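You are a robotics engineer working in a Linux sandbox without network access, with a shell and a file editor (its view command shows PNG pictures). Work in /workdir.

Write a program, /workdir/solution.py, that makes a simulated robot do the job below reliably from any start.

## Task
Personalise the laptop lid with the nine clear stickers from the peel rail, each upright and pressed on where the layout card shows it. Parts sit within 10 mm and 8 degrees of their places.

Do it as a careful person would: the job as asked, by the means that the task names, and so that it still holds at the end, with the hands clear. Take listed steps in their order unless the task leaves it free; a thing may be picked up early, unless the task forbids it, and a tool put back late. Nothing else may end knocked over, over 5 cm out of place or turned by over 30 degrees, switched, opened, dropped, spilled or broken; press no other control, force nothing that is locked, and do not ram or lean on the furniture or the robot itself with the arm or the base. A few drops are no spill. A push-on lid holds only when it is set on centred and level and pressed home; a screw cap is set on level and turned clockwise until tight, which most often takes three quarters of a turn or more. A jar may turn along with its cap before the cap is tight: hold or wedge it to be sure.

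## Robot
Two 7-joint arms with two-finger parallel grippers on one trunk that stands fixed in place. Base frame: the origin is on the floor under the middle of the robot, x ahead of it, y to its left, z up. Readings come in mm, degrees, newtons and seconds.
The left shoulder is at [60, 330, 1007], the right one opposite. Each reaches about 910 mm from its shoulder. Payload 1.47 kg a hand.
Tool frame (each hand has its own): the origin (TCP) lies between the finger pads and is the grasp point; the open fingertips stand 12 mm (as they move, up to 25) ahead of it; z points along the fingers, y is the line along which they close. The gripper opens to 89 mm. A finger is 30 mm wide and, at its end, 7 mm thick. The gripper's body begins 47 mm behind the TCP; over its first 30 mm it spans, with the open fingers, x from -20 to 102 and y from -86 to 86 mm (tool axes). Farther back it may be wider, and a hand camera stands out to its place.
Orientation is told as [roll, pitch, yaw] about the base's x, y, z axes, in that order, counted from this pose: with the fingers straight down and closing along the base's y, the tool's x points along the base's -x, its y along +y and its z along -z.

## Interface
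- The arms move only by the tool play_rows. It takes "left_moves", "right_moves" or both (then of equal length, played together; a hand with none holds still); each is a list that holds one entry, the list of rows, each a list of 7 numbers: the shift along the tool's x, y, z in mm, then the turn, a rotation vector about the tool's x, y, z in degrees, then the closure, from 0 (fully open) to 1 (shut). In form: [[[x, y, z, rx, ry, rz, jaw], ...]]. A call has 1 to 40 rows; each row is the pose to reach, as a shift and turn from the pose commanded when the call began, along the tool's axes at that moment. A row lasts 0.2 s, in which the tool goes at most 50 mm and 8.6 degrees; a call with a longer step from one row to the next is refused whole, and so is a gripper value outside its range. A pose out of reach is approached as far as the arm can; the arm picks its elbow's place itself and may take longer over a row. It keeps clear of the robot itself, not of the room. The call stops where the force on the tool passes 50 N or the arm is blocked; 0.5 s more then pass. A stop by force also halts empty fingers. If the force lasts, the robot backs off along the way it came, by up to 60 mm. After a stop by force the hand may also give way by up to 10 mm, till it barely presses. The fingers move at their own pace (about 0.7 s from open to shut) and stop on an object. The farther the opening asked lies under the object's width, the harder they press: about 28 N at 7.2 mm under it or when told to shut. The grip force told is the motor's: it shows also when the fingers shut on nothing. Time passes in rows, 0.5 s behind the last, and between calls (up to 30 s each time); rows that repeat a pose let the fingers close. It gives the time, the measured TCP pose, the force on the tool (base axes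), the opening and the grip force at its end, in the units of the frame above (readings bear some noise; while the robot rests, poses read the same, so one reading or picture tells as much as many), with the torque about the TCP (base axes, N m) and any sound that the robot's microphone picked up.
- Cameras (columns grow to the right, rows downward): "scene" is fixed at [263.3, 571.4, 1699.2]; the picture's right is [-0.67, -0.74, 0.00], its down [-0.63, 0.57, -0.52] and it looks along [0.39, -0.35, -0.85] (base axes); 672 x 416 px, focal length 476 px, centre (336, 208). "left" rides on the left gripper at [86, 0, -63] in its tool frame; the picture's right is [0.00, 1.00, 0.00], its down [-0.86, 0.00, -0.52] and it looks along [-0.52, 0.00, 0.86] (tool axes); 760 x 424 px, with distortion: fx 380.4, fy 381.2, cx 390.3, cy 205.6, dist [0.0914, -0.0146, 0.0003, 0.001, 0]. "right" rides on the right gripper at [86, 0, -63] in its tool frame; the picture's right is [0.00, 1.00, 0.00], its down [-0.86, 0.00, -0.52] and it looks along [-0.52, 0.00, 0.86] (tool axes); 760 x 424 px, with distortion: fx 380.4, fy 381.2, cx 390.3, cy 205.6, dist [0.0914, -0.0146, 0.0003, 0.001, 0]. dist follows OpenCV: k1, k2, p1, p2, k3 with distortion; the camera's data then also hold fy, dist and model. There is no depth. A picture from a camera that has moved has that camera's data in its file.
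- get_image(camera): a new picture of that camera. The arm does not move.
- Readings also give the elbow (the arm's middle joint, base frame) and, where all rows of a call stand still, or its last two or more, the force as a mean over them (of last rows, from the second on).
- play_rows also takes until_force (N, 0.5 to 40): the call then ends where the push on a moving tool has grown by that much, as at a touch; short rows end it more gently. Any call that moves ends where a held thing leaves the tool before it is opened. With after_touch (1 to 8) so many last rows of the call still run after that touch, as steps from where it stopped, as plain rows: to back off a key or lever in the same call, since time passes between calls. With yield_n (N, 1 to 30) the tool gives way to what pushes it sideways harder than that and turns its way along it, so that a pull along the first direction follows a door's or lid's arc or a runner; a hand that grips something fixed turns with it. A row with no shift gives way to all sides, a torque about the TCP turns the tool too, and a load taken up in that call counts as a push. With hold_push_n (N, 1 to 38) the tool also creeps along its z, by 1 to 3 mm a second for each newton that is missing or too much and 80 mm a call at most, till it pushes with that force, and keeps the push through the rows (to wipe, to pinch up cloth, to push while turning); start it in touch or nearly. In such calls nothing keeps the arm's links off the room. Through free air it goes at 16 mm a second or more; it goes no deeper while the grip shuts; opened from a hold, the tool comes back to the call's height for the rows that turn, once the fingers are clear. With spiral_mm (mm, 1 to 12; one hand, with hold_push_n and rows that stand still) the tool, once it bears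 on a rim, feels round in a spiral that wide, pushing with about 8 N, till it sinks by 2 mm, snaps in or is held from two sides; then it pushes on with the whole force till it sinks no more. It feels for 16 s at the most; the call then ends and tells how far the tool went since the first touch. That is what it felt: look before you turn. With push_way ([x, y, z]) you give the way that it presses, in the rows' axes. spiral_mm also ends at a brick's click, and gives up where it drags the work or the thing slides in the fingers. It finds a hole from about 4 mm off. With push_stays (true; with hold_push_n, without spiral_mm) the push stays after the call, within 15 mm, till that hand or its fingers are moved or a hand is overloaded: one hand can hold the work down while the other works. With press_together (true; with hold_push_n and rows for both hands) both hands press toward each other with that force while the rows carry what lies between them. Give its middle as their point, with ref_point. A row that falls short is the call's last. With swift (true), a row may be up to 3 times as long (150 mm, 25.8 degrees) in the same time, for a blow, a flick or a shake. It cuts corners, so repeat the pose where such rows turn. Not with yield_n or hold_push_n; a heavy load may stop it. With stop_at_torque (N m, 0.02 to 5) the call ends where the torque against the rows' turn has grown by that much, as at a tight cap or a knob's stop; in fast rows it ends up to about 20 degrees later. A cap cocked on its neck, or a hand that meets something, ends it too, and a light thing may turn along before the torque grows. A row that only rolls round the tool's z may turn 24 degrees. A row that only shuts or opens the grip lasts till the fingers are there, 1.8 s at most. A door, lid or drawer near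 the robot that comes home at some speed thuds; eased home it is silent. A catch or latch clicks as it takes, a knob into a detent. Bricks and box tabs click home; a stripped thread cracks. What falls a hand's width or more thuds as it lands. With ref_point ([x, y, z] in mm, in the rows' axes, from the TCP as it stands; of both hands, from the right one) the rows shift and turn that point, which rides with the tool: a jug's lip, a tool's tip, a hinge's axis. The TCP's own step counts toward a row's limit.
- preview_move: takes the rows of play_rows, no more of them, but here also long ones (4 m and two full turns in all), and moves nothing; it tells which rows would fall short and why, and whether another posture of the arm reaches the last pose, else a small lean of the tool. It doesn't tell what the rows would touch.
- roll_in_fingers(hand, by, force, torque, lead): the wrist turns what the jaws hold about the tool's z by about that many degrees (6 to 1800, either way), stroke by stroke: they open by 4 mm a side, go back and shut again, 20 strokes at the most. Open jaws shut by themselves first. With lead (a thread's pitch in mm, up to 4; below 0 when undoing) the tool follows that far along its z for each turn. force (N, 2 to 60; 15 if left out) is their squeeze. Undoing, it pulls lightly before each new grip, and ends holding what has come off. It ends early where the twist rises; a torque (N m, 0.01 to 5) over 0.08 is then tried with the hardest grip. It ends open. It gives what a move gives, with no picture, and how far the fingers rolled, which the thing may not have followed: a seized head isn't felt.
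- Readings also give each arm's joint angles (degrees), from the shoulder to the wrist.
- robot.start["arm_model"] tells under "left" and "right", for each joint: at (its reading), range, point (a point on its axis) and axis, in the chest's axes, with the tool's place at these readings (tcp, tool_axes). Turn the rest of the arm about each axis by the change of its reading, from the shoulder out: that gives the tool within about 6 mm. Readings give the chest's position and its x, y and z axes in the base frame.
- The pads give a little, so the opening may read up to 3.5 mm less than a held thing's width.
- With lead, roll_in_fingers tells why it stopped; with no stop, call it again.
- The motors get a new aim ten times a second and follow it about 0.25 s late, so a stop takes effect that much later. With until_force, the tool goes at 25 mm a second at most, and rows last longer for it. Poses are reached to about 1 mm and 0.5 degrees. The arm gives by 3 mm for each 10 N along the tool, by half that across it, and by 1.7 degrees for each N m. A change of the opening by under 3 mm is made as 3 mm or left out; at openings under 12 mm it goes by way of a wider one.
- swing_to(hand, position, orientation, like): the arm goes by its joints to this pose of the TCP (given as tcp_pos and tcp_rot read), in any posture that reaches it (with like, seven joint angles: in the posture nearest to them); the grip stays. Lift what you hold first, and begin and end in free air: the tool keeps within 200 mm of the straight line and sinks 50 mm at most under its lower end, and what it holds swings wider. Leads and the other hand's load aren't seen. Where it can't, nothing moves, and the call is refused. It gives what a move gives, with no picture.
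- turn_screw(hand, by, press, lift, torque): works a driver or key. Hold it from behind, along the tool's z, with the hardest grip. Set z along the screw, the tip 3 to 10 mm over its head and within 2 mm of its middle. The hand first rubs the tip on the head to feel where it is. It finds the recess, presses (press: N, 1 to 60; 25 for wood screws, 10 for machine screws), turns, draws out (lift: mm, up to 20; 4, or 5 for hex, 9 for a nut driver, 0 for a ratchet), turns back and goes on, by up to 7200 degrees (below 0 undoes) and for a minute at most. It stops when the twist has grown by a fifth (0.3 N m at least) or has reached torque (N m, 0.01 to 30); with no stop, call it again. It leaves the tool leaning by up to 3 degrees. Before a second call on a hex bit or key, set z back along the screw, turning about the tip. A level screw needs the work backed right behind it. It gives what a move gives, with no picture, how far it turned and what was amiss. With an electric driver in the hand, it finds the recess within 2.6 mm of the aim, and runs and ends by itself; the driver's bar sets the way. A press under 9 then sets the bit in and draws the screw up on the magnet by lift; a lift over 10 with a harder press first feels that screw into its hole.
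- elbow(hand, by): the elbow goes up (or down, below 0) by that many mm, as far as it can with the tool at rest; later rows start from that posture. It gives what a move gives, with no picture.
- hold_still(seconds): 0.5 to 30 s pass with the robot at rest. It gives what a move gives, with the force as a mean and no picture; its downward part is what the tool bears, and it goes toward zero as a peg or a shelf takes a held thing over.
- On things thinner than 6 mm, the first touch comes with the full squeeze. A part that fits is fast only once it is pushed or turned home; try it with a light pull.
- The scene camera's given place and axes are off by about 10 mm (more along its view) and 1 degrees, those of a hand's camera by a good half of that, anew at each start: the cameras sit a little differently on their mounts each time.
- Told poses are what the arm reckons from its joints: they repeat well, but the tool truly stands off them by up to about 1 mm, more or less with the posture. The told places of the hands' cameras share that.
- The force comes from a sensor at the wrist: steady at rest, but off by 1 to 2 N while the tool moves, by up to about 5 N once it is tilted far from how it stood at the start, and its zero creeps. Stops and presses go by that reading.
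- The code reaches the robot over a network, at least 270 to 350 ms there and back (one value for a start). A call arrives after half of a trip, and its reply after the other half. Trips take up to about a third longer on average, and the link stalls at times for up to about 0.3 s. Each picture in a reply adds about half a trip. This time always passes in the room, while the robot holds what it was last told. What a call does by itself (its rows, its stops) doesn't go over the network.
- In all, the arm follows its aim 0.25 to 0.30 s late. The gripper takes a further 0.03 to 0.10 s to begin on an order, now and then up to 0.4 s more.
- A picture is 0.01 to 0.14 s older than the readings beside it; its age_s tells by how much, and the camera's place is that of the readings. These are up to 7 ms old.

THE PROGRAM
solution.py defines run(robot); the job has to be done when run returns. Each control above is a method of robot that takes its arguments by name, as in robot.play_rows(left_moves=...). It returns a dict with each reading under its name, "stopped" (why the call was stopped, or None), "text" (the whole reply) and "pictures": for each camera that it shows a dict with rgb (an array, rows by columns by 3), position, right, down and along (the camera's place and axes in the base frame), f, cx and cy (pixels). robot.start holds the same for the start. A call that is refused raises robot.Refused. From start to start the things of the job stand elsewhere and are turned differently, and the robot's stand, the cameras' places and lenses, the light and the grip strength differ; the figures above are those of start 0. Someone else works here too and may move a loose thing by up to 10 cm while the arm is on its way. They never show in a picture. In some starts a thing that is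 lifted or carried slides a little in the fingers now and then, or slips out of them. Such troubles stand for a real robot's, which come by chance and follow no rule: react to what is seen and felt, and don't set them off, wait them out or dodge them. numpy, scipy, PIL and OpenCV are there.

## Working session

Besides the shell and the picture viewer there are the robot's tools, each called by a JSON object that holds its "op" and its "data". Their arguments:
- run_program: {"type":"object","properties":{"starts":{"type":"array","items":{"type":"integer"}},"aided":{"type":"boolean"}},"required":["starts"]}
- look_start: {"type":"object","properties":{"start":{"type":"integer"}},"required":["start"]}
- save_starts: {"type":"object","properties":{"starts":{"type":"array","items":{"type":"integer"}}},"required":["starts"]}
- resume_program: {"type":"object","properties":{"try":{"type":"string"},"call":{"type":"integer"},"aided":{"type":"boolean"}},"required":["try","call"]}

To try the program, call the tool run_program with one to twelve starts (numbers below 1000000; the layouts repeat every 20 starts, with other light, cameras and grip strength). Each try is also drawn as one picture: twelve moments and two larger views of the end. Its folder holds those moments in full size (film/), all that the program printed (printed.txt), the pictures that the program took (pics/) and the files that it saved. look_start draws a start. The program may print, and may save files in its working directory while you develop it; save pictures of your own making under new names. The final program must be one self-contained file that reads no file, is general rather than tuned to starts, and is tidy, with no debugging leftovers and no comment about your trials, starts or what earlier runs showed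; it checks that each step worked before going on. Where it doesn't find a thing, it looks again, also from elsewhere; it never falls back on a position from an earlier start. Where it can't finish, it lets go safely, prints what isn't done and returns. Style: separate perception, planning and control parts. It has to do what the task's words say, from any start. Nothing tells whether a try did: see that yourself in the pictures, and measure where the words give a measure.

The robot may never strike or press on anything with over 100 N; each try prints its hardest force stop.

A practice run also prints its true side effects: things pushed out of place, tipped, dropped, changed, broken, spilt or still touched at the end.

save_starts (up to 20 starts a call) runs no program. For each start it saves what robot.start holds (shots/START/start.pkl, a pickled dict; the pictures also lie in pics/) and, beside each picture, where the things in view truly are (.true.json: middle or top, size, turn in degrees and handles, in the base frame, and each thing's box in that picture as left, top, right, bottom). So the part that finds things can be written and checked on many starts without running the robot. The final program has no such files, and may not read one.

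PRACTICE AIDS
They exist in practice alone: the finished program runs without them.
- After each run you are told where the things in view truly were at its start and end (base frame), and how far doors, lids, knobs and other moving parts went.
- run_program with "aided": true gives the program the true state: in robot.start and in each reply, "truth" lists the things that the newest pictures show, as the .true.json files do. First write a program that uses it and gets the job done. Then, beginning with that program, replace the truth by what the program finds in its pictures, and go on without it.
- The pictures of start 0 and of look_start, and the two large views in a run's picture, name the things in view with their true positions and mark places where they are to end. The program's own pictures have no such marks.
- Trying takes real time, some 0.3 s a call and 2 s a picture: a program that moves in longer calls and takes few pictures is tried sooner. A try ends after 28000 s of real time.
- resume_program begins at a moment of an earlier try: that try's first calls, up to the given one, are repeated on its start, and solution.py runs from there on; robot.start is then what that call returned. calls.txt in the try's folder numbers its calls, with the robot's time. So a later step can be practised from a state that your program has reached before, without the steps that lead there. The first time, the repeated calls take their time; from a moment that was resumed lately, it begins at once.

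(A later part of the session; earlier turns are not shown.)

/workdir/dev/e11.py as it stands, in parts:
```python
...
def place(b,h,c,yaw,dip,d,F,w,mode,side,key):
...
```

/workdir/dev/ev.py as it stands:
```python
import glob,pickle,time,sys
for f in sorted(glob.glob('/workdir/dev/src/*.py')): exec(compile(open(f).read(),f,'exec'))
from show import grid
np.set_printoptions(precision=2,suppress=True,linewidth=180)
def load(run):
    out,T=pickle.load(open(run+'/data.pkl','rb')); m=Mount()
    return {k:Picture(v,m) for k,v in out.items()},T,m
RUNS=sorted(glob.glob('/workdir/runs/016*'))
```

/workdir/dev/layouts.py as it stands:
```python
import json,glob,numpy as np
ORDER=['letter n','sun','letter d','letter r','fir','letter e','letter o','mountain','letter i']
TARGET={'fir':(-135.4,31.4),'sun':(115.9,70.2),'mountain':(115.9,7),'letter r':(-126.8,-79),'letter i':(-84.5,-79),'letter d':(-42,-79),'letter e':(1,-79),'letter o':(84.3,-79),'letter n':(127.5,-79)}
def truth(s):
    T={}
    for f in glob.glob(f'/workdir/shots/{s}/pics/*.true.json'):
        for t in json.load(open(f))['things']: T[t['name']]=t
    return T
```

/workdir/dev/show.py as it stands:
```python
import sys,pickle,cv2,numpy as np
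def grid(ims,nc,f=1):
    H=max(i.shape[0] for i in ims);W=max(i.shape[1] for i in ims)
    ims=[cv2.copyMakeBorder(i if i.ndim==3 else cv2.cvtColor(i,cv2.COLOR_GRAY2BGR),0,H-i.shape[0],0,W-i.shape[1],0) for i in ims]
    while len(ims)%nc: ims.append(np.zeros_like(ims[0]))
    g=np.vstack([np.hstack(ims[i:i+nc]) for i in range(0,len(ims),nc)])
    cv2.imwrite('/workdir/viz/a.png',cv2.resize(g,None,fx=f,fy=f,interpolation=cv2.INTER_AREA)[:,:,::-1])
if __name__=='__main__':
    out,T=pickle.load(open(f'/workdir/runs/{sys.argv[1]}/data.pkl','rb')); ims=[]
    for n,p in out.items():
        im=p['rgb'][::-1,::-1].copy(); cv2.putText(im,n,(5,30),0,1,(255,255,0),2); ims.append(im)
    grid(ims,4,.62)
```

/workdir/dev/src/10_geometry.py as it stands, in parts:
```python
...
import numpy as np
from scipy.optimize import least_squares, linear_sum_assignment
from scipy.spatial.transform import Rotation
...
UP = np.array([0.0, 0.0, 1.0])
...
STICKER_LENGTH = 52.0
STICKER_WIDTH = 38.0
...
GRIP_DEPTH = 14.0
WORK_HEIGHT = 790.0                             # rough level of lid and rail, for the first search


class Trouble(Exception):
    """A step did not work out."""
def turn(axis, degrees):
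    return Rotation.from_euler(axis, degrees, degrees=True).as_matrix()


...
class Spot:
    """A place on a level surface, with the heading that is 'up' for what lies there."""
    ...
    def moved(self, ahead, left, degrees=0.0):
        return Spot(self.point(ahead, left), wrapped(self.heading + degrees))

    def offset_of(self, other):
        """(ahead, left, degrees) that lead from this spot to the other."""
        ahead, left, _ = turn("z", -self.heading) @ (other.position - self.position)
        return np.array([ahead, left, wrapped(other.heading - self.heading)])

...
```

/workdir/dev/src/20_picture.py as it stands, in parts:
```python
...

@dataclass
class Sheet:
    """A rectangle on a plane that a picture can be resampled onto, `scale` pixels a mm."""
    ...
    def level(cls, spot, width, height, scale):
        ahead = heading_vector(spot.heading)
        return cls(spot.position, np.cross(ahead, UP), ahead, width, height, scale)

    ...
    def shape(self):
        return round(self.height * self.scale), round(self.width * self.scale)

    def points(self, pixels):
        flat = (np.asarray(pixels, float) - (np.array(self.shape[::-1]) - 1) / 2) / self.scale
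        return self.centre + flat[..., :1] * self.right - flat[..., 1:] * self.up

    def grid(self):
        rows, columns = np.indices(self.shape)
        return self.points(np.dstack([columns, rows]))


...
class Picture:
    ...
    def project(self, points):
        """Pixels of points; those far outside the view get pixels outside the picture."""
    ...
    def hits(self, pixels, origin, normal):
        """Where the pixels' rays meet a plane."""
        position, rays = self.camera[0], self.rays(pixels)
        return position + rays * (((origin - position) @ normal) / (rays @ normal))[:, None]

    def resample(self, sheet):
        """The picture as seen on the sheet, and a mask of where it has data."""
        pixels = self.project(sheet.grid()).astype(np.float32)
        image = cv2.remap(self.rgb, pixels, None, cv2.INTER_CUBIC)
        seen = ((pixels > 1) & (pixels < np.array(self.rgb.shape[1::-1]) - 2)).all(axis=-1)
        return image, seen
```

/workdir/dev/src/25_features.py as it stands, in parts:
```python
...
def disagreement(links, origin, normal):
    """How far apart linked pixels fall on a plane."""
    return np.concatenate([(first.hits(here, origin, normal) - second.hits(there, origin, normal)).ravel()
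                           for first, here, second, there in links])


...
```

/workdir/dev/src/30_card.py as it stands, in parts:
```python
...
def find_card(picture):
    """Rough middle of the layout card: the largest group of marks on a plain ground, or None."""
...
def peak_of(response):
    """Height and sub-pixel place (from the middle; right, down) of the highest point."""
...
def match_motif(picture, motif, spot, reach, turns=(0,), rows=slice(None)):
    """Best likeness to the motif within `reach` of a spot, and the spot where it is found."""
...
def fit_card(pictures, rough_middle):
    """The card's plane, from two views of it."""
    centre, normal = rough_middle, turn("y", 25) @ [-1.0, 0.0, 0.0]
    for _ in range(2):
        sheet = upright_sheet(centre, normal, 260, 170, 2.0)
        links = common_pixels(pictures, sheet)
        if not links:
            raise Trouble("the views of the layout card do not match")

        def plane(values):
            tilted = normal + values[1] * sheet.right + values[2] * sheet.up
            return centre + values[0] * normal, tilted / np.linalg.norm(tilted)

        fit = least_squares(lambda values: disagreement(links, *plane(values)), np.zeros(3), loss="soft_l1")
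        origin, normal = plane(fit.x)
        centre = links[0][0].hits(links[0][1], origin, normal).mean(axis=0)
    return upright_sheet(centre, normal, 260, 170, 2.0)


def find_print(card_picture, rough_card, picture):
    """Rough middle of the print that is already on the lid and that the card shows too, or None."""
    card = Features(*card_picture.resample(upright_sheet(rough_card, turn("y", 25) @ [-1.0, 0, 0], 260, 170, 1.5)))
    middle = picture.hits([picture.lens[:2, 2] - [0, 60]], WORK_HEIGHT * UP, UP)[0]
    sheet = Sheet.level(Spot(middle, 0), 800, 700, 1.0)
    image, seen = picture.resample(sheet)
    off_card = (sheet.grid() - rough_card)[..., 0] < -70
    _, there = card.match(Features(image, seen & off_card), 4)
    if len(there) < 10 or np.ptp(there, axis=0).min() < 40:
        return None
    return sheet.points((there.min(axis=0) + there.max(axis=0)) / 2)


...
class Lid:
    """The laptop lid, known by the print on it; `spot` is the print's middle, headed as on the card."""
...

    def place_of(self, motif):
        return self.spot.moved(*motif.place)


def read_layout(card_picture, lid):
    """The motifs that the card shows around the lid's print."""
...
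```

View /workdir/viz/a.png

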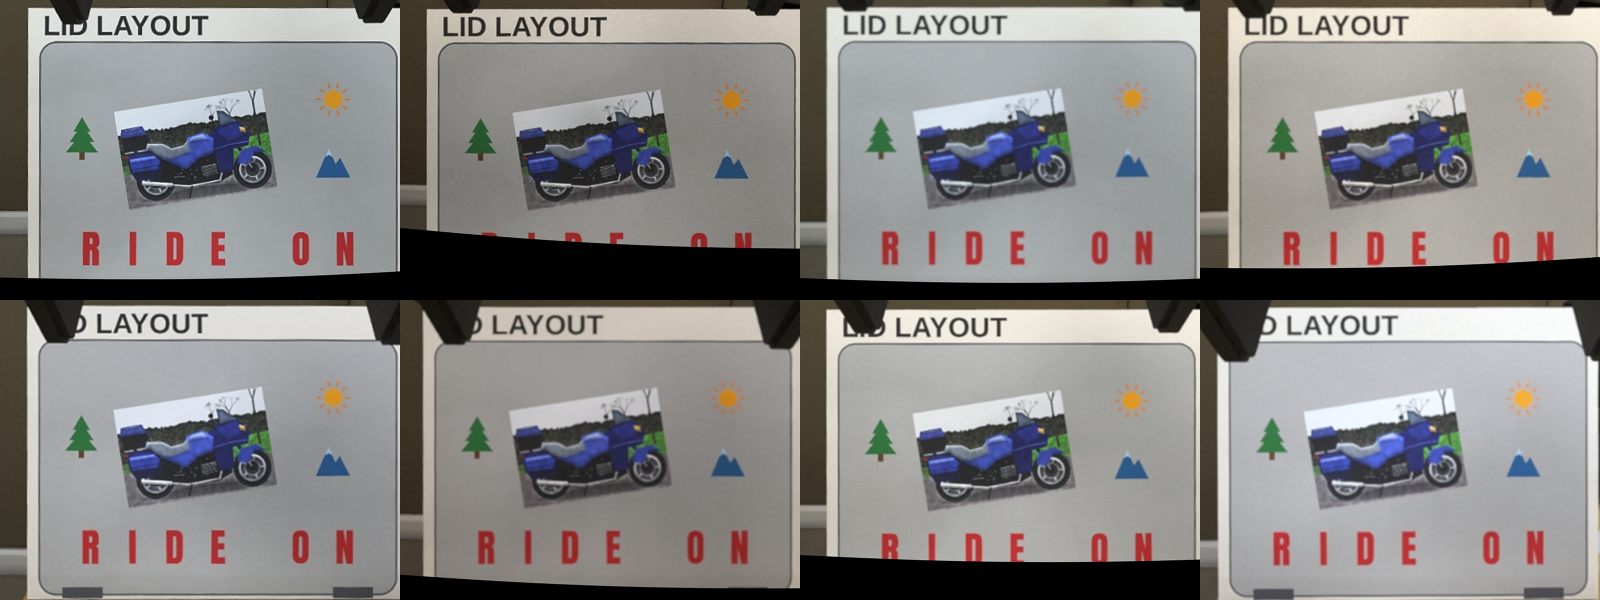

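```bash
cd /workdir/dev; cat e11.py; echo ------; cat e9.py | head -70; cat t2.py | head -40
```

```text
up=np.array([0,0,1.]); SEG=52/3
def get(b,key):
    for t in b.last['truth']:
        if key in t['name']: return t
def st(b,key):
    t=get(b,key)
    return f"{t['centre']} {t['yaw']} t{t['tilt']} {t['foot_top_z']} F{b.last['left_wrist_force']} w{b.last['left_width']}".replace('.0,',',').replace('.0]',']')
def frame(yaw,dip,psi,d,side):
    """R and the TCP's offset from the first hinge; psi>0: hand leans to the sticker's left"""
    V=pinch_R(yaw,dip,side); left=Rz(yaw)[:,1]; s=V[:,2]; p=np.radians(psi)
    z=np.cos(p)*s-np.sin(p)*left; y=V[:,1]; R=np.column_stack([np.cross(y,z),y,z])
    tip=-(SEG-d+15*abs(np.sin(p)))*s - np.sign(psi)*min(abs(psi)/3,8)*left
    return R, tip-24.2*z
def pick(b,h,c,yaw,dip,d,psi,side,first=False):
    v = Rz(yaw)[:,0]; R,o = frame(yaw,dip,psi,d,side); s=pinch_R(yaw,dip,side)[:,2]
    T = c + (SEG-26)*v + o
    Rs,_=frame(yaw,80,0,d,side)
    A=T-50*s+50*up
    b.go(h,[(b.cmd[h][0]+(0 if first else 60)*up,None,J(30)),(A+40*up,Rs),(A,R)],quiet=True)
    b.go(h, [(T-30*s,R),(T-15*s,R),(T,R),(T,R),(T,R),(T,R,1),(T+5*up,R),(T+15*up+3*v,R),(T+40*up+10*v,R),(T+80*up+10*v,R),(T+100*up,Rs)])
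def place(b,h,c,yaw,dip,d,F,w,mode,side,key):
    v = Rz(yaw)[:,0]; R,o = frame(yaw,dip,0,d,side); a=np.radians(dip)
    E = c+26*v; dn=list(map(float,R.T@-up))
    def T(f3,f2): return E - SEG*(np.cos(f3)+np.cos(f2))*v + SEG*(np.sin(f3)+np.sin(f2))*up + o
    path=[T(f,f+(a-f)/3)+3*v*(f/a) for f in np.linspace(a*.8,0,8)]
    b.go(h, [(path[0]+50*up+10*v,R),(path[0]+8*up+8*v,R,1),(None,None),(path[0]+4*up+4*v,R)]+[(p,R) for p in path]+[(T(0,0)+3*up,R)],step=35)
    L=[st(b,key)]; z=lambda: ' dz %.1f'%(b.meas(h)[0][2]-T(0,0)[2])
    if key in('letter n','sun'): b.pic(h,'held_'+key[-1])
    b.go(h,[(None,None)]*6,hold_push_n=F,push_way=dn,quiet=True); L.append(st(b,key)+z())
    if mode=='still':
        b.go(h, [(None,None,J(w))],quiet=True); L.append(st(b,key)+z())
        b.go(h,[(b.cmd[h][0]-24*v,R)],step=3,quiet=True); L.append(st(b,key)+z())
    if mode=='push':
        B=b.cmd[h][0]
        b.go(h, [(None,None,J(w)),(B-2*v,R),(B-4*v,R),(None,None)],hold_push_n=F,push_way=dn,quiet=True); L.append(st(b,key)+z())
        b.go(h,[(b.cmd[h][0]-22*v,R)],step=3,hold_push_n=F,push_way=dn,quiet=True); L.append(st(b,key)+z())
    b.go(h,[(b.cmd[h][0]+15*up-5*v,R)],step=8,quiet=True); L.append(st(b,key))
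    t=get(b,key); ok=t['foot_top_z'][1]<783
    print('##',key,(d,dip,F,w,mode),'OK' if ok else 'FAIL', np.round(np.array(t['centre'])-c)[:2],*['\n##    '+l for l in L])
    return ok
D=[90,85,80,75,70,65]
SETS={-111:[(10,x,4,13,'still') for x in D], -110:[(10,x,4,13,'push') for x in D], -130:[(10,x,8,13,'still') for x in D], -117:[(13,x,6,16,'push') for x in D],
      -136:[(13,x,6,13,'still') for x in D], -144:[(15,x,6,16,'push') for x in D], -146:[(10,x,2,13,'still') for x in D], -155:[(7,x,6,13,'still') for x in D]}
def run(robot):
    b = Rob(robot); h='left'
    b.go('right',[(np.array([330,-480,1100.]),None)])
    rail=get(b,'peel rail'); lap=np.array(get(b,'laptop')['centre']); yaw=rail['yaw']+90
    keys=['letter n','sun','letter d','letter r','fir','letter e']
    C=[np.array(get(b,k)['centre']) for k in keys]
    for i,(d,dip,F,w,mode) in enumerate(SETS[int(rail['centre'][1])]):
        pick(b,h,C[i],yaw,30,d,0,-1,i==0)
        c=np.array([lap[0]-75,lap[1]-130+45*i,777.5])
        if not place(b,h,c,0,dip,d,F,w,mode,-1,keys[i]):
            b.go(h,[(b.cmd[h][0]+60*up,None,1)],quiet=True)
            if not place(b,h,c,0,92,d,5,16,'push',-1,keys[i]): break
    b.go(h,[(b.cmd[h][0]+100*up,None)])
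    print('\n'*3000)
------
up=np.array([0,0,1.]); SEG=52/3
def get(b,key):
    for t in b.last['truth']:
        if key in t['name']: return t
def st(b,key):
    t=get(b,key)
    return f"{t['centre']} {t['yaw']} t{t['tilt']} {t['foot_top_z']} F{b.last['left_wrist_force']} w{b.last['left_width']}".replace('.0,',',').replace('.0]',']')
def frame(yaw,dip,psi,d,side):
    """R and the TCP's offset from the first hinge; psi>0: hand leans to the sticker's left"""
    V=pinch_R(yaw,dip,side); left=Rz(yaw)[:,1]; s=V[:,2]; p=np.radians(psi)
    z=np.cos(p)*s-np.sin(p)*left; y=V[:,1]; R=np.column_stack([np.cross(y,z),y,z])
    tip=-(SEG-d+15*abs(np.sin(p)))*s - np.sign(psi)*min(abs(psi)/3,8)*left
    return R, tip-24.2*z
def pick(b,h,c,yaw,dip,d,psi,side,first=False):
    v = Rz(yaw)[:,0]; R,o = frame(yaw,dip,psi,d,side); s=pinch_R(yaw,dip,side)[:,2]
    T = c + (SEG-26)*v + o
    Rs,_=frame(yaw,80,0,d,side)
    A=T-50*s+50*up
    b.go(h,[(b.cmd[h][0]+(0 if first else 60)*up,None,J(30)),(A+40*up,Rs),(A,R)],quiet=True)
    b.go(h, [(T-30*s,R),(T-15*s,R),(T,R),(T,R),(T,R),(T,R,1),(T+5*up,R),(T+15*up+3*v,R),(T+40*up+10*v,R),(T+80*up+10*v,R),(T+100*up,Rs)])
def place(b,h,c,yaw,dip,d,psi,dz,w,mode,side,key):
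    v = Rz(yaw)[:,0]; R,o = frame(yaw,dip,psi,d,side); a=np.radians(dip)
    E = c+26*v+dz*up
    def T(f3,f2): return E - SEG*(np.cos(f3)+np.cos(f2))*v + SEG*(np.sin(f3)+np.sin(f2))*up + o
    path=[T(f,f+(a-f)/3)+3*v*(f/a) for f in np.linspace(a*.8,0,8)]
    b.go(h, [(path[0]+50*up+10*v,R),(path[0]+8*up+8*v,R,1),(None,None),(path[0]+4*up+4*v,R)]+[(p,R) for p in path]+[(T(0,0)+3*up,R)],step=35)
    b.go(h, [(T(0,0)-6*up,R)],step=1,until_force=3,quiet=True); s1=st(b,key)+' dz %.1f'%(b.cmd[h][0][2]-T(0,0)[2]+dz)
    B=b.cmd[h][0]
    b.go(h, [(None,None,J(w))],quiet=True); s2=st(b,key)
    drop=(SEG-d)*np.sin(a)-(7+w/2)*max(0,np.cos(a))-1.5
    if mode=='flat': way=[(B-22*v,R)]
    if mode=='low': way=[(B-(4*v+drop*up)*k,R) for k in (.33,.66,1)]+[(B-drop*up-24*v,R)]
    if mode=='press':
        b.go(h,[(B-(4*v+drop*up)*k,R) for k in (.33,.66,1)],quiet=True)
        b.go(h,[(b.cmd[h][0]-8*up,R)],step=1,until_force=4,quiet=True); s2+='\n##    '+st(b,key)
        b.go(h,[(b.cmd[h][0]-20*v,R)],step=3,hold_push_n=8,quiet=True); s2+='\n##    '+st(b,key)
        way=[(b.cmd[h][0]+10*up-5*v,R)]
    b.go(h, way,step=3,quiet=True); s3=st(b,key)
    t=get(b,key); ok=t['foot_top_z'][1]<783
    print('##',key,(d,dip,psi,dz,w,mode),'OK' if ok else 'FAIL', np.round(np.array(t['centre'])-c)[:2],'\n##   ',s1,'\n##   ',s2,'\n##   ',s3)
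    return ok
SETS={-111:[(7,75,0,0,13,'low'),(7,75,0,2,13,'low'),(7,75,0,-2,13,'low'),(10,75,0,0,13,'low'),(10,75,15,0,13,'low'),(10,75,25,0,13,'low')],
      -110:[(7,75,0,0,13,'low'),(7,75,0,0,13,'flat'),(5,75,0,0,13,'low'),(10,75,0,0,13,'low'),(12,75,0,0,13,'low'),(10,75,30,0,13,'low')],
      -130:[(7,85,0,0,13,'low'),(10,85,0,0,13,'low'),(7,68,0,0,13,'low'),(10,68,0,0,13,'low'),(10,68,20,0,13,'low'),(10,85,20,0,13,'low')],
      -117:[(7,92,0,0,16,'press'),(10,92,0,0,16,'press'),(7,90,0,0,20,'press'),(7,95,0,0,13,'press'),(10,92,20,0,16,'press'),(7,90,0,0,13,'low')]}
def run(robot):
    b = Rob(robot); h='left'
    rail=get(b,'peel rail'); lap=np.array(get(b,'laptop')['centre']); yaw=rail['yaw']+90
    keys=['letter n','sun','letter d','letter r','fir','letter e']
    C=[np.array(get(b,k)['centre']) for k in keys]
    for i,(d,dip,psi,dz,w,mode) in enumerate(SETS[int(rail['centre'][1])]):
        pick(b,h,C[i],yaw,30,d,psi,-1,i==0)
        c=np.array([lap[0]-75,lap[1]-130+45*i,777.5])
        if not place(b,h,c,0,dip,d,psi,dz,w,mode,-1,keys[i]):
            b.go(h,[(b.cmd[h][0]+60*up,None,1)],quiet=True)
            if not place(b,h,c,0,92,d,psi,0,16,'press',-1,keys[i]): break
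    b.go(h,[(b.cmd[h][0]+100*up,None)])
    print('\n'*3000)
from ev import *
import io,contextlib
for run in RUNS:
    P,T,m=load(run); bike=np.array(T['motorbike sticker']['centre'])
    for i,names in enumerate((['lid1','lid2','lid3','lid4','lid5','hoverR','hoverN','hoverF','over1'],['lid2','lid3','lid5','hoverR','hoverN'],['lid1','lid4','hoverF','hoverN','over1'])):
        m.error=np.zeros(6); t=time.time(); o=io.StringIO()
        try:
            with contextlib.redirect_stdout(o): z=calibrate(m,[P[n] for n in names],np.r_[bike[:2]+[-10,8],790])
        except Trouble as e: print(run[-8:],e,o.getvalue()); continue
        print('   ',run[-8:],m.error,round(z,2),o.getvalue().split()[-2:],round(time.time()-t,1))
        if i==0: pickle.dump((m.error,z),open(run+'/cal.pkl','wb'))
```

{"op": "look_start", "data": {"start": 9}}

```text
clock: 0.0
left_tcp_pos: [376.3, 108.2, 1092.2]
left_tcp_rot: [0.0, 0.0, 0.0]
left_wrist_force: [0.0, 0.0, 0.0]
left_wrist_torque: [0.0, 0.0, 0.0]
left_width: 89.0
left_gripper_force: 0.1
left_joint angles: [60.3, -19.1, -20.7, 114.3, -6.7, 83.7, -138.6]
left_elbow: [51.9, 382.1, 1300.1]
right_tcp_pos: [389.4, -249.5, 1094.5]
right_tcp_rot: [0.0, 0.0, 0.0]
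right_wrist_force: [0.0, 0.0, 0.0]
right_wrist_torque: [0.0, 0.0, 0.0]
right_width: 89.0
right_gripper_force: 0.0
right_joint angles: [75.7, -40.9, -41.3, 119.9, -25.6, 92.8, -139.2]
right_elbow: [54.0, -494.9, 1254.2]
chest position: [0.1, -0.2, 1007.0]
chest axes: [[1.0, -0.0002, 0.0], [0.0002, 1.0, 0.0], [0.0, 0.0, 1.0]]
pictures: runs/017_start9/pics/000_scene.png, runs/017_start9/pics/000_right.png, runs/017_start9/pics/000_left.png
```

View /workdir/runs/017_start9/pics/000_scene.png

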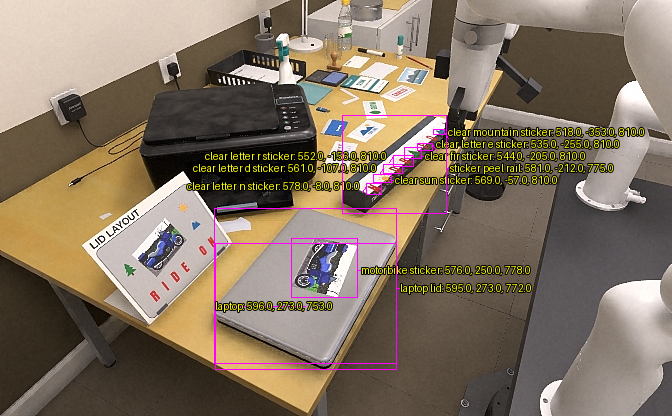

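```bash
cd /workdir/dev; python - <<'E'
import re
p='src/10_geometry.py'; s=open(p).read()
s=s.replace("from scipy.optimize import","from scipy.ndimage import maximum_filter1d\nfrom scipy.optimize import")
open(p,'w').write(s)
p='src/20_picture.py'; s=open(p).read()
s=s.replace('''    def resample(self, sheet):''','''    def middle(self, height):
        """The point at that height in the middle of what the fingers leave free of the view."""
        return self.hits([self.lens[:2, 2] - [0, 60]], height * UP, UP)[0]

    def resample(self, sheet):''')
open(p,'w').write(s)
p='src/30_card.py'; s=open(p).read()
s=s.replace('''    middle = picture.hits([picture.lens[:2, 2] - [0, 60]], WORK_HEIGHT * UP, UP)[0]
    sheet = Sheet.level(Spot(middle, 0), 800, 700, 1.0)''','''    sheet = Sheet.level(Spot(picture.middle(WORK_HEIGHT), 0), 800, 700, 1.0)''')
s=s.replace('turn("y", 25) @ [-1.0, 0.0, 0.0]','CARD_FACING').replace('turn("y", 25) @ [-1.0, 0, 0]','CARD_FACING')
s=s.replace('''    def place_of(self, motif):''','''    def is_under(self, points):
        """Whether points lie over the lid, taken with a margin."""
        local = (points - self.spot.position) @ turn("z", self.spot.heading)
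        return (np.abs(local[..., :2]) < [140, 180]).all(axis=-1)

    def place_of(self, motif):''')
open(p,'w').write(s)
p='src/10_geometry.py'; s=open(p).read()
s=s.replace('''for the first search
''','''for the first search
CARD_FACING = np.array([-0.88, 0.0, 0.475])     # rough normal of a card that leans back and faces the robot
''')
open(p,'w').write(s)
E
cat > src/35_rail.py <<'E'


def find_row(picture, motifs, lid):
    """Rough spots of the motifs on the rail: in the straight row along which they match best."""
    best_total, best = -1.0, {}
    for heading in range(-50, 51, 5):
        sheet = Sheet.level(Spot(picture.middle(WORK_HEIGHT), heading), 800, 600, 0.8)
        image, seen = picture.resample(sheet)
        seen &= ~lid.is_under(sheet.grid())
        responses = np.array([motif.response(image, seen, sheet.scale) for motif in motifs])
        totals = maximum_filter1d(responses.max(axis=2), 17, axis=1).sum(axis=0)
        if totals.max() > best_total:
            best_total, best = totals.max(), {}
            row = int(np.flatnonzero(totals == best_total).mean())
            responses[:, np.abs(np.arange(responses.shape[1]) - row) > 9] = 0
            for motif, response in zip(motifs, responses):
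                score, offset = peak_of(response)
                if score > FAINT_MATCH:
                    best[motif] = Spot(sheet.points(offset + (np.array(sheet.shape[::-1]) - 1) / 2), heading)
    return best


def identify(picture, motifs, line):
    """Spots of the motifs in a close view of the row through `line`, each motif on a sticker of its own."""
    sheet = Sheet.level(line, 900, STICKER_LENGTH + 70, 1.5)
    image, seen = picture.resample(sheet)
    responses = np.array([motif.response(image, seen, sheet.scale) for motif in motifs])
    profiles = responses.max(axis=1)
    best, span = profiles.max(axis=0), round(STICKER_WIDTH * sheet.scale)
    columns = np.flatnonzero((best == maximum_filter1d(best, 2 * span - 1)) & (best > FAINT_MATCH))
    scores = maximum_filter1d(profiles, span // 2, axis=1)[:, columns]
    spots = {}
    for index, slot in zip(*linear_sum_assignment(scores, maximize=True)):
        if scores[index, slot] > GOOD_MATCH:
            near = np.abs(np.arange(len(best)) - columns[slot]) < span / 2
            right, down = peak_of(responses[index] * near)[1] / sheet.scale
            spots[motifs[index]] = line.moved(-down, -right)
    return spots


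def common_heading(picture, spots):
    """The heading at which the motifs at these spots match best together."""
    turns = np.arange(-9, 10, 1.5)
    scores = [sum(match_motif(picture, motif, spot, 4, [degrees])[0] for motif, spot in spots.items())
              for degrees in turns]
    return next(iter(spots.values())).heading + 1.5 * peak_of(np.array([scores]))[1][0]


def slide_along_view(picture, spot, height):
    """The spot at another height that lies at the same place in the picture."""
    return Spot(picture.hits([picture.project(spot.position)], height * UP, UP)[0], spot.heading)


def measure_row(near_view, side_view, motifs, rough_spots):
    """Spots of the stickers on the rail, with their level from the parallax between two views."""
    line = Spot(np.mean([spot.position for spot in rough_spots], axis=0), rough_spots[0].heading)
    for _ in range(2):
        here, there = identify(near_view, motifs, line), identify(side_view, motifs, line)
        both = [motif for motif in here if motif in there]
        if len(both) < min(3, len(motifs)):
            raise Trouble("the stickers on the rail were not recognised")
        links = [(near_view, near_view.project([here[motif].position for motif in both]),
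                  side_view, side_view.project([there[motif].position for motif in both]))]
        fit = least_squares(lambda height: disagreement(links, height * UP, UP), line.position[2:], loss="soft_l1")
        spots = {motif: slide_along_view(near_view, spot, fit.x[0]) for motif, spot in here.items()}
        line = Spot(np.mean([spot.position for spot in spots.values()], axis=0), common_heading(near_view, spots))
    if np.median(np.abs(fit.fun)) > 2:
        raise Trouble("the views of the rail disagree")
    return {motif: Spot(spot.position, line.heading) for motif, spot in spots.items()}
E
python - <<'E'
p='/workdir/dev/src/20_picture.py'; s=open(p).read()
s=s.replace('''@dataclass
class Sheet:''','''FAINT_MATCH = 0.45      # likeness to a motif that is worth a closer look
GOOD_MATCH = 0.65       # likeness that counts as the motif


@dataclass
class Sheet:''',1)
open(p,'w').write(s)
E
cat > t7.py <<'E'
from ev import *
from layouts import TARGET,ORDER
import io,contextlib
def setup(run):
    P,T,m=load(run); c=find_card(P['over1']); b=find_print(P['card1'],c,P['over1'])
    m.error,z=pickle.load(open(run+'/cal.pkl','rb'))
    card=fit_card([P['card2'],P['card3']],c)
    with contextlib.redirect_stdout(io.StringIO()): lid=Lid(P['lid3'],np.r_[b[:2],z],P['card1'],card)
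    return P,T,lid,read_layout(P['card1'],lid)
_,_,_,M=setup('/workdir/runs/016_start16')
NAME={m:min(TARGET,key=lambda k:np.hypot(TARGET[k][0]+22+m.place[1],TARGET[k][1]-20.5-m.place[0])) for m in M}
def true(T,m): 
    t=T.get(f'clear {NAME[m]} sticker'); return Spot(np.array(t['centre'],float),t['yaw']+90)
if __name__=='__main__':
  for run in RUNS:
    P,T,lid,_=setup(run); t=time.time()
    rough=find_row(P['over2'],M,lid); t1=time.time()-t
    print(run[-7:],len(rough),round(t1,1),' '.join(NAME[m][-3:]+str(np.round(true(T,m).offset_of(s)).astype(int)) for m,s in rough.items()))
    for a,b in(('rail2','rail1'),('rail2','rail3')):
        t=time.time()
        try: S=measure_row(P[a],P[b],M,list(rough.values()))
        except Trouble as e: print(e); continue
        print('   ',round(time.time()-t,1),'z',round(next(iter(S.values())).position[2],1),' '.join(NAME[m][-3:]+str(np.round(true(T,m).offset_of(s),1)[:2]) for m,s in S.items()),round(true(T,M[0]).offset_of(S[M[0]])[2],1))
    for i in(0,3,5):
        m=next(k for k in M if NAME[k]==ORDER[i])
        if f'pre{i}' not in P or m not in S: continue
        sc,s=match_motif(P[f'pre{i}'],m,S[m],12)
        print('      pre',NAME[m],round(sc,2),np.round(true(T,m).offset_of(s),1),'others',round(max(match_motif(P[f'pre{i}'],k,S[m],12)[0] for k in M if k is not m),2))
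E
python t7.py
```

```text
_start1 9 5.4 sun[14  5  0] fir[14 -3  0] ain[ 15 -11   0] r r[15 -1  0] r i[ 14 -14   0] r d[  14 -208    0] r e[14 -6  0] r o[15 -8  0] r n[14  7  0]Traceback (most recent call last):
  File "/workdir/dev/t7.py", line 23, in <module>
    print('   ',round(time.time()-t,1),'z',round(next(iter(S.values())).position[2],1),' '.join(NAME[m][-3:]+str(np.round(true(T,m).offset_of(s),1)[:2]) for m,s in S.items()),round(true(T,M[0]).offset_of(S[M[0]])[2],1))
                                                                                                                                                                                                            ~^^^^^^
KeyError: <ev.Motif object at 0x7f5416f5ecf0>
```

```bash
cd /workdir/dev; cat > t8.py <<'E'
from t7 import *
ims=[]
for run in RUNS[:1]+RUNS[-3:]:
    P,T,lid,_=setup(run)
    line=true(T,next(k for k in M if NAME[k]=='fir'))
    for v in('rail1','rail2','rail3'):
        im,seen=P[v].resample(Sheet.level(line,520,90,1.5)); ims.append(im)
        print(run[-7:],v,' '.join('%s %.2f'%(NAME[m][-3:],match_motif(P[v],m,true(T,m),8)[0]) for m in M))
ims.append(np.hstack([cv2.cvtColor(np.clip(m.shape*2,0,255).astype(np.uint8),cv2.COLOR_GRAY2RGB) for m in M]))
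grid(ims,2,1)
E
python t8.py
```

```text
_start1 rail1 sun 0.98 fir 0.99 ain -0.00 r r 0.98 r i 0.00 r d 0.99 r e 0.99 r o 0.98 r n 0.99
_start1 rail2 sun 0.51 fir 0.99 ain 0.99 r r 0.99 r i 0.99 r d 0.99 r e 0.99 r o 0.99 r n 0.00
_start1 rail3 sun 0.00 fir 0.99 ain 0.99 r r 0.98 r i 0.99 r d 0.52 r e 0.99 r o 0.99 r n 0.00
_start4 rail1 sun 0.93 fir 0.97 ain 0.48 r r 0.99 r i 0.00 r d 0.99 r e 0.99 r o 0.99 r n 0.99
_start4 rail2 sun 0.31 fir 0.97 ain 0.99 r r 0.99 r i 0.99 r d 0.99 r e 0.99 r o 0.99 r n 0.00
_start4 rail3 sun 0.00 fir 0.97 ain 0.99 r r 0.99 r i 0.99 r d 0.89 r e 0.99 r o 0.99 r n 0.00
_start6 rail1 sun 0.95 fir 0.98 ain 0.57 r r 0.99 r i 0.00 r d 0.99 r e 0.99 r o 0.99 r n 0.99
_start6 rail2 sun 0.00 fir 0.98 ain 0.99 r r 0.99 r i 0.99 r d 0.99 r e 0.99 r o 0.99 r n 0.00
_start6 rail3 sun 0.00 fir 0.98 ain 0.99 r r 0.98 r i 0.99 r d 0.00 r e 0.99 r o 0.99 r n 0.00
_start9 rail1 sun 0.94 fir 0.99 ain 0.53 r r 0.99 r i 0.00 r d 0.98 r e 0.99 r o 0.98 r n 0.98
_start9 rail2 sun 0.01 fir 0.99 ain 0.99 r r 0.98 r i 0.98 r d 0.99 r e 0.99 r o 0.98 r n 0.00
_start9 rail3 sun 0.00 fir 0.99 ain 0.99 r r 0.99 r i 0.98 r d 0.81 r e 0.99 r o 0.99 r n 0.00
```

View /workdir/viz/a.png

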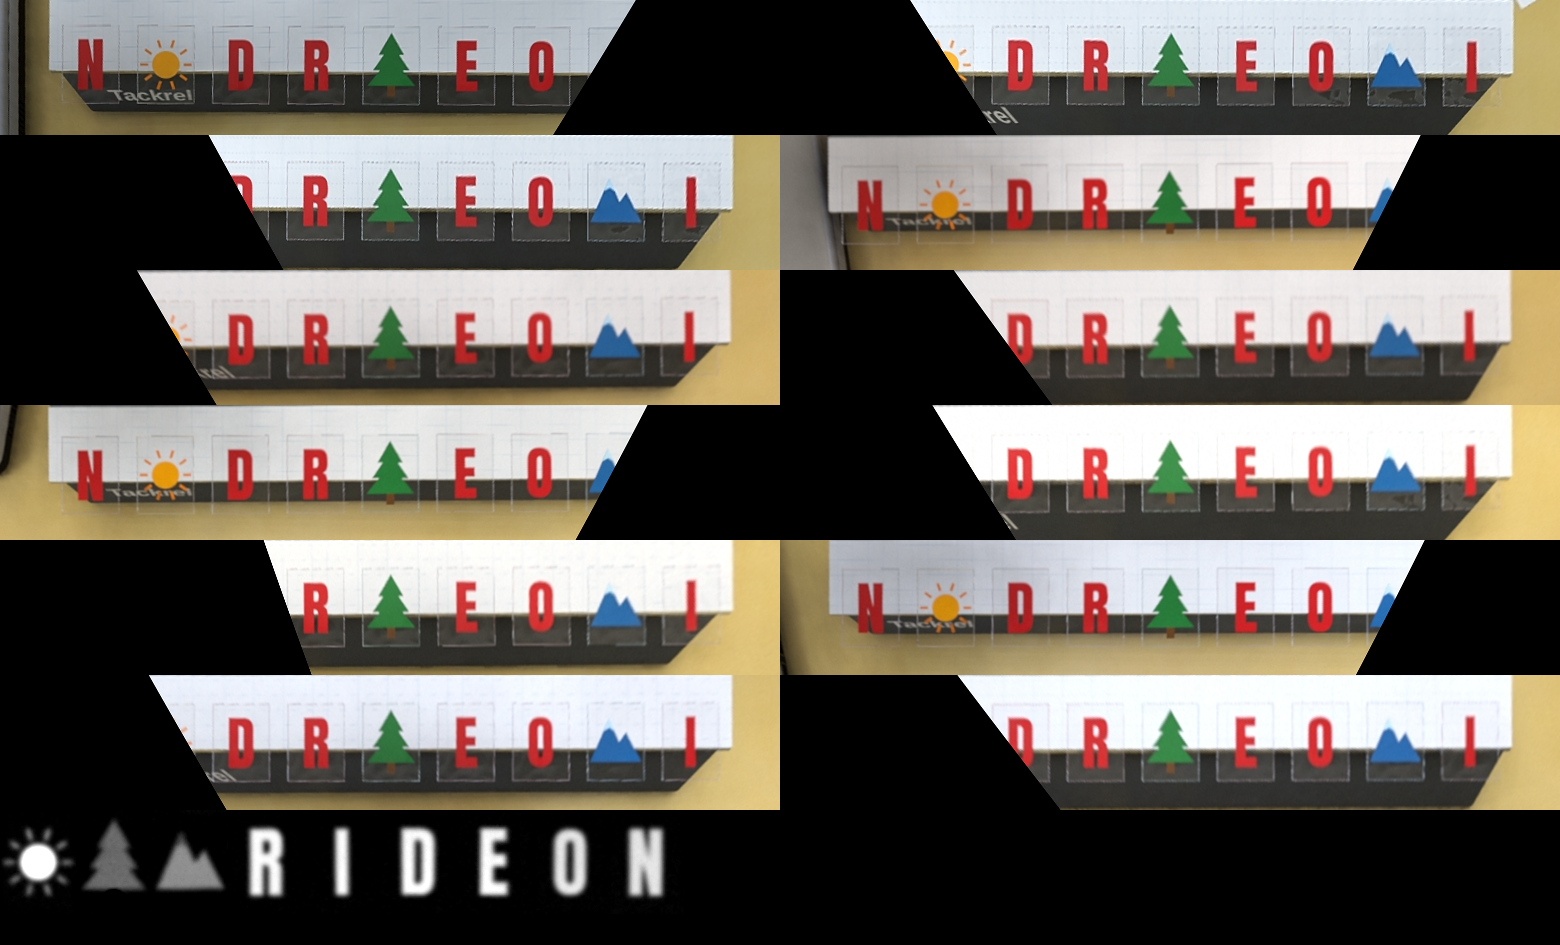

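```bash
cd /workdir/dev; python - <<'E'
p='src/35_rail.py'; s=open(p).read()
i=s.index('def common_heading')
s=s[:i]+'''def common_heading(sightings):
    """The heading at which motifs, each given with a picture and its spot, match best together."""
    turns = np.arange(-9, 10, 1.5)
    scores = [sum(match_motif(picture, motif, spot, 4, [degrees])[0] for motif, picture, spot in sightings)
              for degrees in turns]
    return sightings[0][2].heading + 1.5 * peak_of(np.array([scores]))[1][0]


def measure_row(pictures, motifs, line):
    """Spots of the stickers on the rail, with their level from the parallax between the views."""
    for _ in range(2):
        pixels = [{motif: picture.project(spot.position) for motif, spot in identify(picture, motifs, line).items()}
                  for picture in pictures]
        links = [(pictures[i], [pixels[i][motif]], pictures[j], [pixels[j][motif]])
                 for i, j in itertools.combinations(range(len(pictures)), 2)
                 for motif in pixels[i] if motif in pixels[j]]
        if not links:
            raise Trouble("no sticker on the rail was recognised in two views")
        fit = least_squares(lambda height: disagreement(links, height * UP, UP), line.position[2:], loss="soft_l1")
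        sightings = []
        for motif in motifs:
            views = [(picture, picture.hits([seen[motif]], fit.x * UP, UP)[0])
                     for picture, seen in zip(pictures, pixels) if motif in seen]
            if views:
                picture, position = min(views, key=lambda view: np.linalg.norm(view[1] - view[0].told_position))
                sightings.append((motif, picture, Spot(position, line.heading)))
        line = Spot(np.mean([spot.position for _, _, spot in sightings], axis=0), common_heading(sightings))
    if np.abs(fit.fun).max() > 5:
        raise Trouble("the views of the rail disagree")
    return {motif: Spot(spot.position, line.heading) for motif, _, spot in sightings}
'''
open(p,'w').write(s)
p='src/20_picture.py'; s=open(p).read()
s=s.replace('GOOD_MATCH = 0.65 ','GOOD_MATCH = 0.80 ')
open(p,'w').write(s)
p='t7.py'; s=open(p).read()
s=s.replace("for a,b in(('rail2','rail1'),('rail2','rail3')):","for a in(('rail1','rail2','rail3'),):").replace("measure_row(P[a],P[b],M,list(rough.values()))","measure_row([P[k] for k in a],M,Spot(np.mean([s.position for s in rough.values()],axis=0),next(iter(rough.values())).heading))")
s=s.replace("    for i in(0,3,5):","    print('      conf',' '.join('%s %.3f/%.3f'%(NAME[m][-3:],*[max(match_motif(P[v],k,S[m],4)[0] for v in a for k in K) for K in([m],[k for k in M if k is not m])]) for m in S))\n    for i in(0,3,5):")
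open(p,'w').write(s)
E
python t7.py
```

```text
_start1 9 6.2 sun[14  5  0] fir[14 -3  0] ain[ 15 -11   0] r r[15 -1  0] r i[ 14 -14   0] r d[  14 -208    0] r e[14 -6  0] r o[15 -8  0] r n[14  7  0]
    2.0 z 810.4 sun[ 0.7 -0.5] fir[ 1.  -0.7] ain[ 1.2 -0.6] r r[ 1.  -0.8] r i[ 0.6 -0.8] r d[ 1.1 -0.6] r e[ 0.3 -1.1] r o[ 1.3 -0.6] r n[ 0.7 -0.6] -0.3
      conf sun 0.977/0.019 fir 0.992/0.016 ain 0.992/0.000 r r 0.986/0.946 r i 0.991/0.807 r d 0.988/0.971 r e 0.992/0.830 r o 0.990/0.970 r n 0.985/0.955
      pre letter n 0.98 [ 0.7 -0.9 -0.3] others 0.95
      pre letter r 0.99 [ 1.2 -0.7 -0.3] others 0.94
      pre letter e 0.99 [ 0.6 -0.9 -0.3] others 0.82
start10 9 5.2 sun[10  9  2] fir[10  1  2] ain[ 9 -7  2] r r[10  3  2] r i[  9 -10   2] r d[  11 -205    2] r e[10 -3  2] r o[11 -4  2] r n[10 11  2]
    1.8 z 810.0 sun[0.1 1. ] fir[0.3 0.8] ain[-1.4  0.4] r r[0.1 0.4] r i[-1.4  0.6] r d[-0.2  0.3] r e[-0.4  0.1] r o[-0.1  1. ] r n[-0.   0.7] 0.1
      conf sun 0.954/0.035 fir 0.984/0.014 ain 0.993/0.000 r r 0.991/0.951 r i 0.994/0.812 r d 0.990/0.972 r e 0.994/0.827 r o 0.994/0.975 r n 0.987/0.954
      pre letter n 0.98 [-0.7  0.8  0.1] others 0.95
      pre letter r 0.99 [-0.4  0.8  0.1] others 0.94
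      pre letter e 0.99 [-0.3  0.2  0.1] others 0.82
start13 9 5.1 sun[10  6 -1] fir[10 -3 -1] ain[  9 -11  -1] r r[10  0 -1] r i[ 10 -14  -1] r d[10  4 -1] r e[10 -6 -1] r o[10 -9 -1] r n[10  9 -1]
    2.1 z 811.4 sun[-0.3  0.5] fir[ 0.3 -0.4] ain[-0.1  0.1] r r[-0.5 -0.5] r i[ 0.1 -0.1] r d[-0.2  0.6] r e[-0.1 -0.6] r o[0.5 0. ] r n[0.1 0.4] -0.5
      conf sun 0.960/0.048 fir 0.987/0.015 ain 0.995/0.000 r r 0.983/0.947 r i 0.984/0.805 r d 0.983/0.968 r e 0.990/0.845 r o 0.988/0.967 r n 0.980/0.950
      pre letter n 0.98 [-0.1  0.7 -0.5] others 0.95
      pre letter r 0.98 [-0.6 -0.3 -0.5] others 0.94
      pre letter e 0.98 [-0.9 -0.8 -0.5] others 0.83
start14 9 5.6 sun[11  4 -2] fir[11 -3 -2] ain[ 11 -10  -2] r r[11 -1 -2] r i[ 12 -12  -2] r d[11  2 -2] r e[11 -6 -2] r o[11 -8 -2] r n[11  6 -2]
    2.0 z 809.1 sun[1.3 2. ] fir[1.6 2.1] ain[1.9 1.8] r r[1.3 1.9] r i[1.5 1.7] r d[0.9 2. ] r e[2.  1.1] r o[2.1 1.7] r n[1.1 1.9] -0.4
      conf sun 0.958/0.066 fir 0.974/0.031 ain 0.987/0.000 r r 0.990/0.952 r i 0.983/0.802 r d 0.988/0.973 r e 0.989/0.843 r o 0.990/0.970 r n 0.987/0.956
      pre letter n 0.98 [ 1.3  2.6 -0.4] others 0.95
      pre letter r 0.98 [ 1.5  1.6 -0.4] others 0.95
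      pre letter e 0.99 [ 2.1  1.3 -0.4] others 0.82
start16 9 5.3 sun[14  2  1] fir[14 -6  1] ain[ 13 -14   1] r r[14 -4  1] r i[ 13 -17   1] r d[  12 -211    1] r e[14 -9  1] r o[ 13 -12   1] r n[14  4  1]
    2.0 z 810.8 sun[ 1.1 -1.1] fir[ 0.9 -1.4] ain[ 1.3 -1.6] r r[ 0.4 -1.7] r i[ 1.1 -1.5] r d[ 0.9 -0.8] r e[ 1.5 -1.8] r o[ 1. -2.] r n[ 0.8 -1.6] -0.7
      conf sun 0.979/0.045 fir 0.991/0.025 ain 0.996/0.000 r r 0.987/0.948 r i 0.991/0.810 r d 0.989/0.972 r e 0.992/0.839 r o 0.989/0.972 r n 0.986/0.956
      pre letter n 0.98 [-0.1 -1.9 -0.7] others 0.95
      pre letter r 0.99 [ 0.2 -1.7 -0.7] others 0.95
      pre letter e 0.99 [ 0.9 -1.2 -0.7] others 0.82
_start4 9 5.1 sun[ 7  2 -2] fir[ 7 -5 -2] ain[  7 -13  -2] r r[ 8 -3 -2] r i[  8 -15  -2] r d[ 7  0 -2] r e[ 8 -8 -2] r o[  7 -10  -2] r n[ 7  4 -2]
the views of the rail disagree
      conf sun 0.355/0.000 fir 0.000/0.304 ain 0.000/0.276 r r 0.000/0.351 r i 0.000/0.322 r d 0.000/0.312 r e 0.013/0.505 r o 0.000/0.355 r n 0.000/0.301
      pre letter n 0.05 [76.6 28.3  1.3] others 0.68
      pre letter r 0.0 [97.  12.9  1.3] others 0.53
      pre letter e 0.0 [78.1 35.6  1.3] others 0.47
_start6 9 4.8 sun[9 2 1] fir[ 8 -5  1] ain[  8 -12   1] r r[ 8 -3  1] r i[  9 -14   1] r d[9 0 1] r e[ 8 -8  1] r o[  9 -10   1] r n[8 5 1]
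    2.3 z 810.2 sun[-0.2 -0.3] fir[-0.6 -0.1] ain[ 0.  -0.1] r r[-1.   0.1] r i[-0.8  0.5] r d[-0.4  0.4] r e[-0.  -0.1] r o[0.2 0.1] r n[-0.3 -0. ] 0.4
      conf sun 0.954/0.046 fir 0.983/0.025 ain 0.994/0.000 r r 0.990/0.951 r i 0.993/0.821 r d 0.989/0.972 r e 0.993/0.834 r o 0.992/0.973 r n 0.986/0.956
      pre letter n 0.98 [0.1 0.3 0.4] others 0.95
      pre letter r 0.98 [-0.1  0.3  0.4] others 0.94
      pre letter e 0.98 [ 0.1 -0.   0.4] others 0.82
_start9 9 6.2 sun[8 4 0] fir[ 7 -3  0] ain[  7 -10   0] r r[ 8 -1  0] r i[  7 -13   0] r d[   8 -208    0] r e[ 8 -5  0] r o[ 7 -8  0] r n[7 7 0]
    2.2 z 809.9 sun[ 0.8 -0.4] fir[ 0.3 -0.4] ain[0.2 0. ] r r[ 0.5 -0.1] r i[-0.7 -0.5] r d[-0.2  0.3] r e[ 0.2 -0.2] r o[-0.2  0.1] r n[ 0.2 -0.4] 0.1
      conf sun 0.937/0.058 fir 0.990/0.026 ain 0.994/0.000 r r 0.986/0.949 r i 0.985/0.805 r d 0.985/0.968 r e 0.990/0.842 r o 0.986/0.966 r n 0.981/0.950
      pre letter n 0.98 [-0.   0.1  0.1] others 0.95
      pre letter r 0.98 [ 0.4 -0.2  0.1] others 0.95
      pre letter e 0.99 [ 0.1 -0.2  0.1] others 0.82
```

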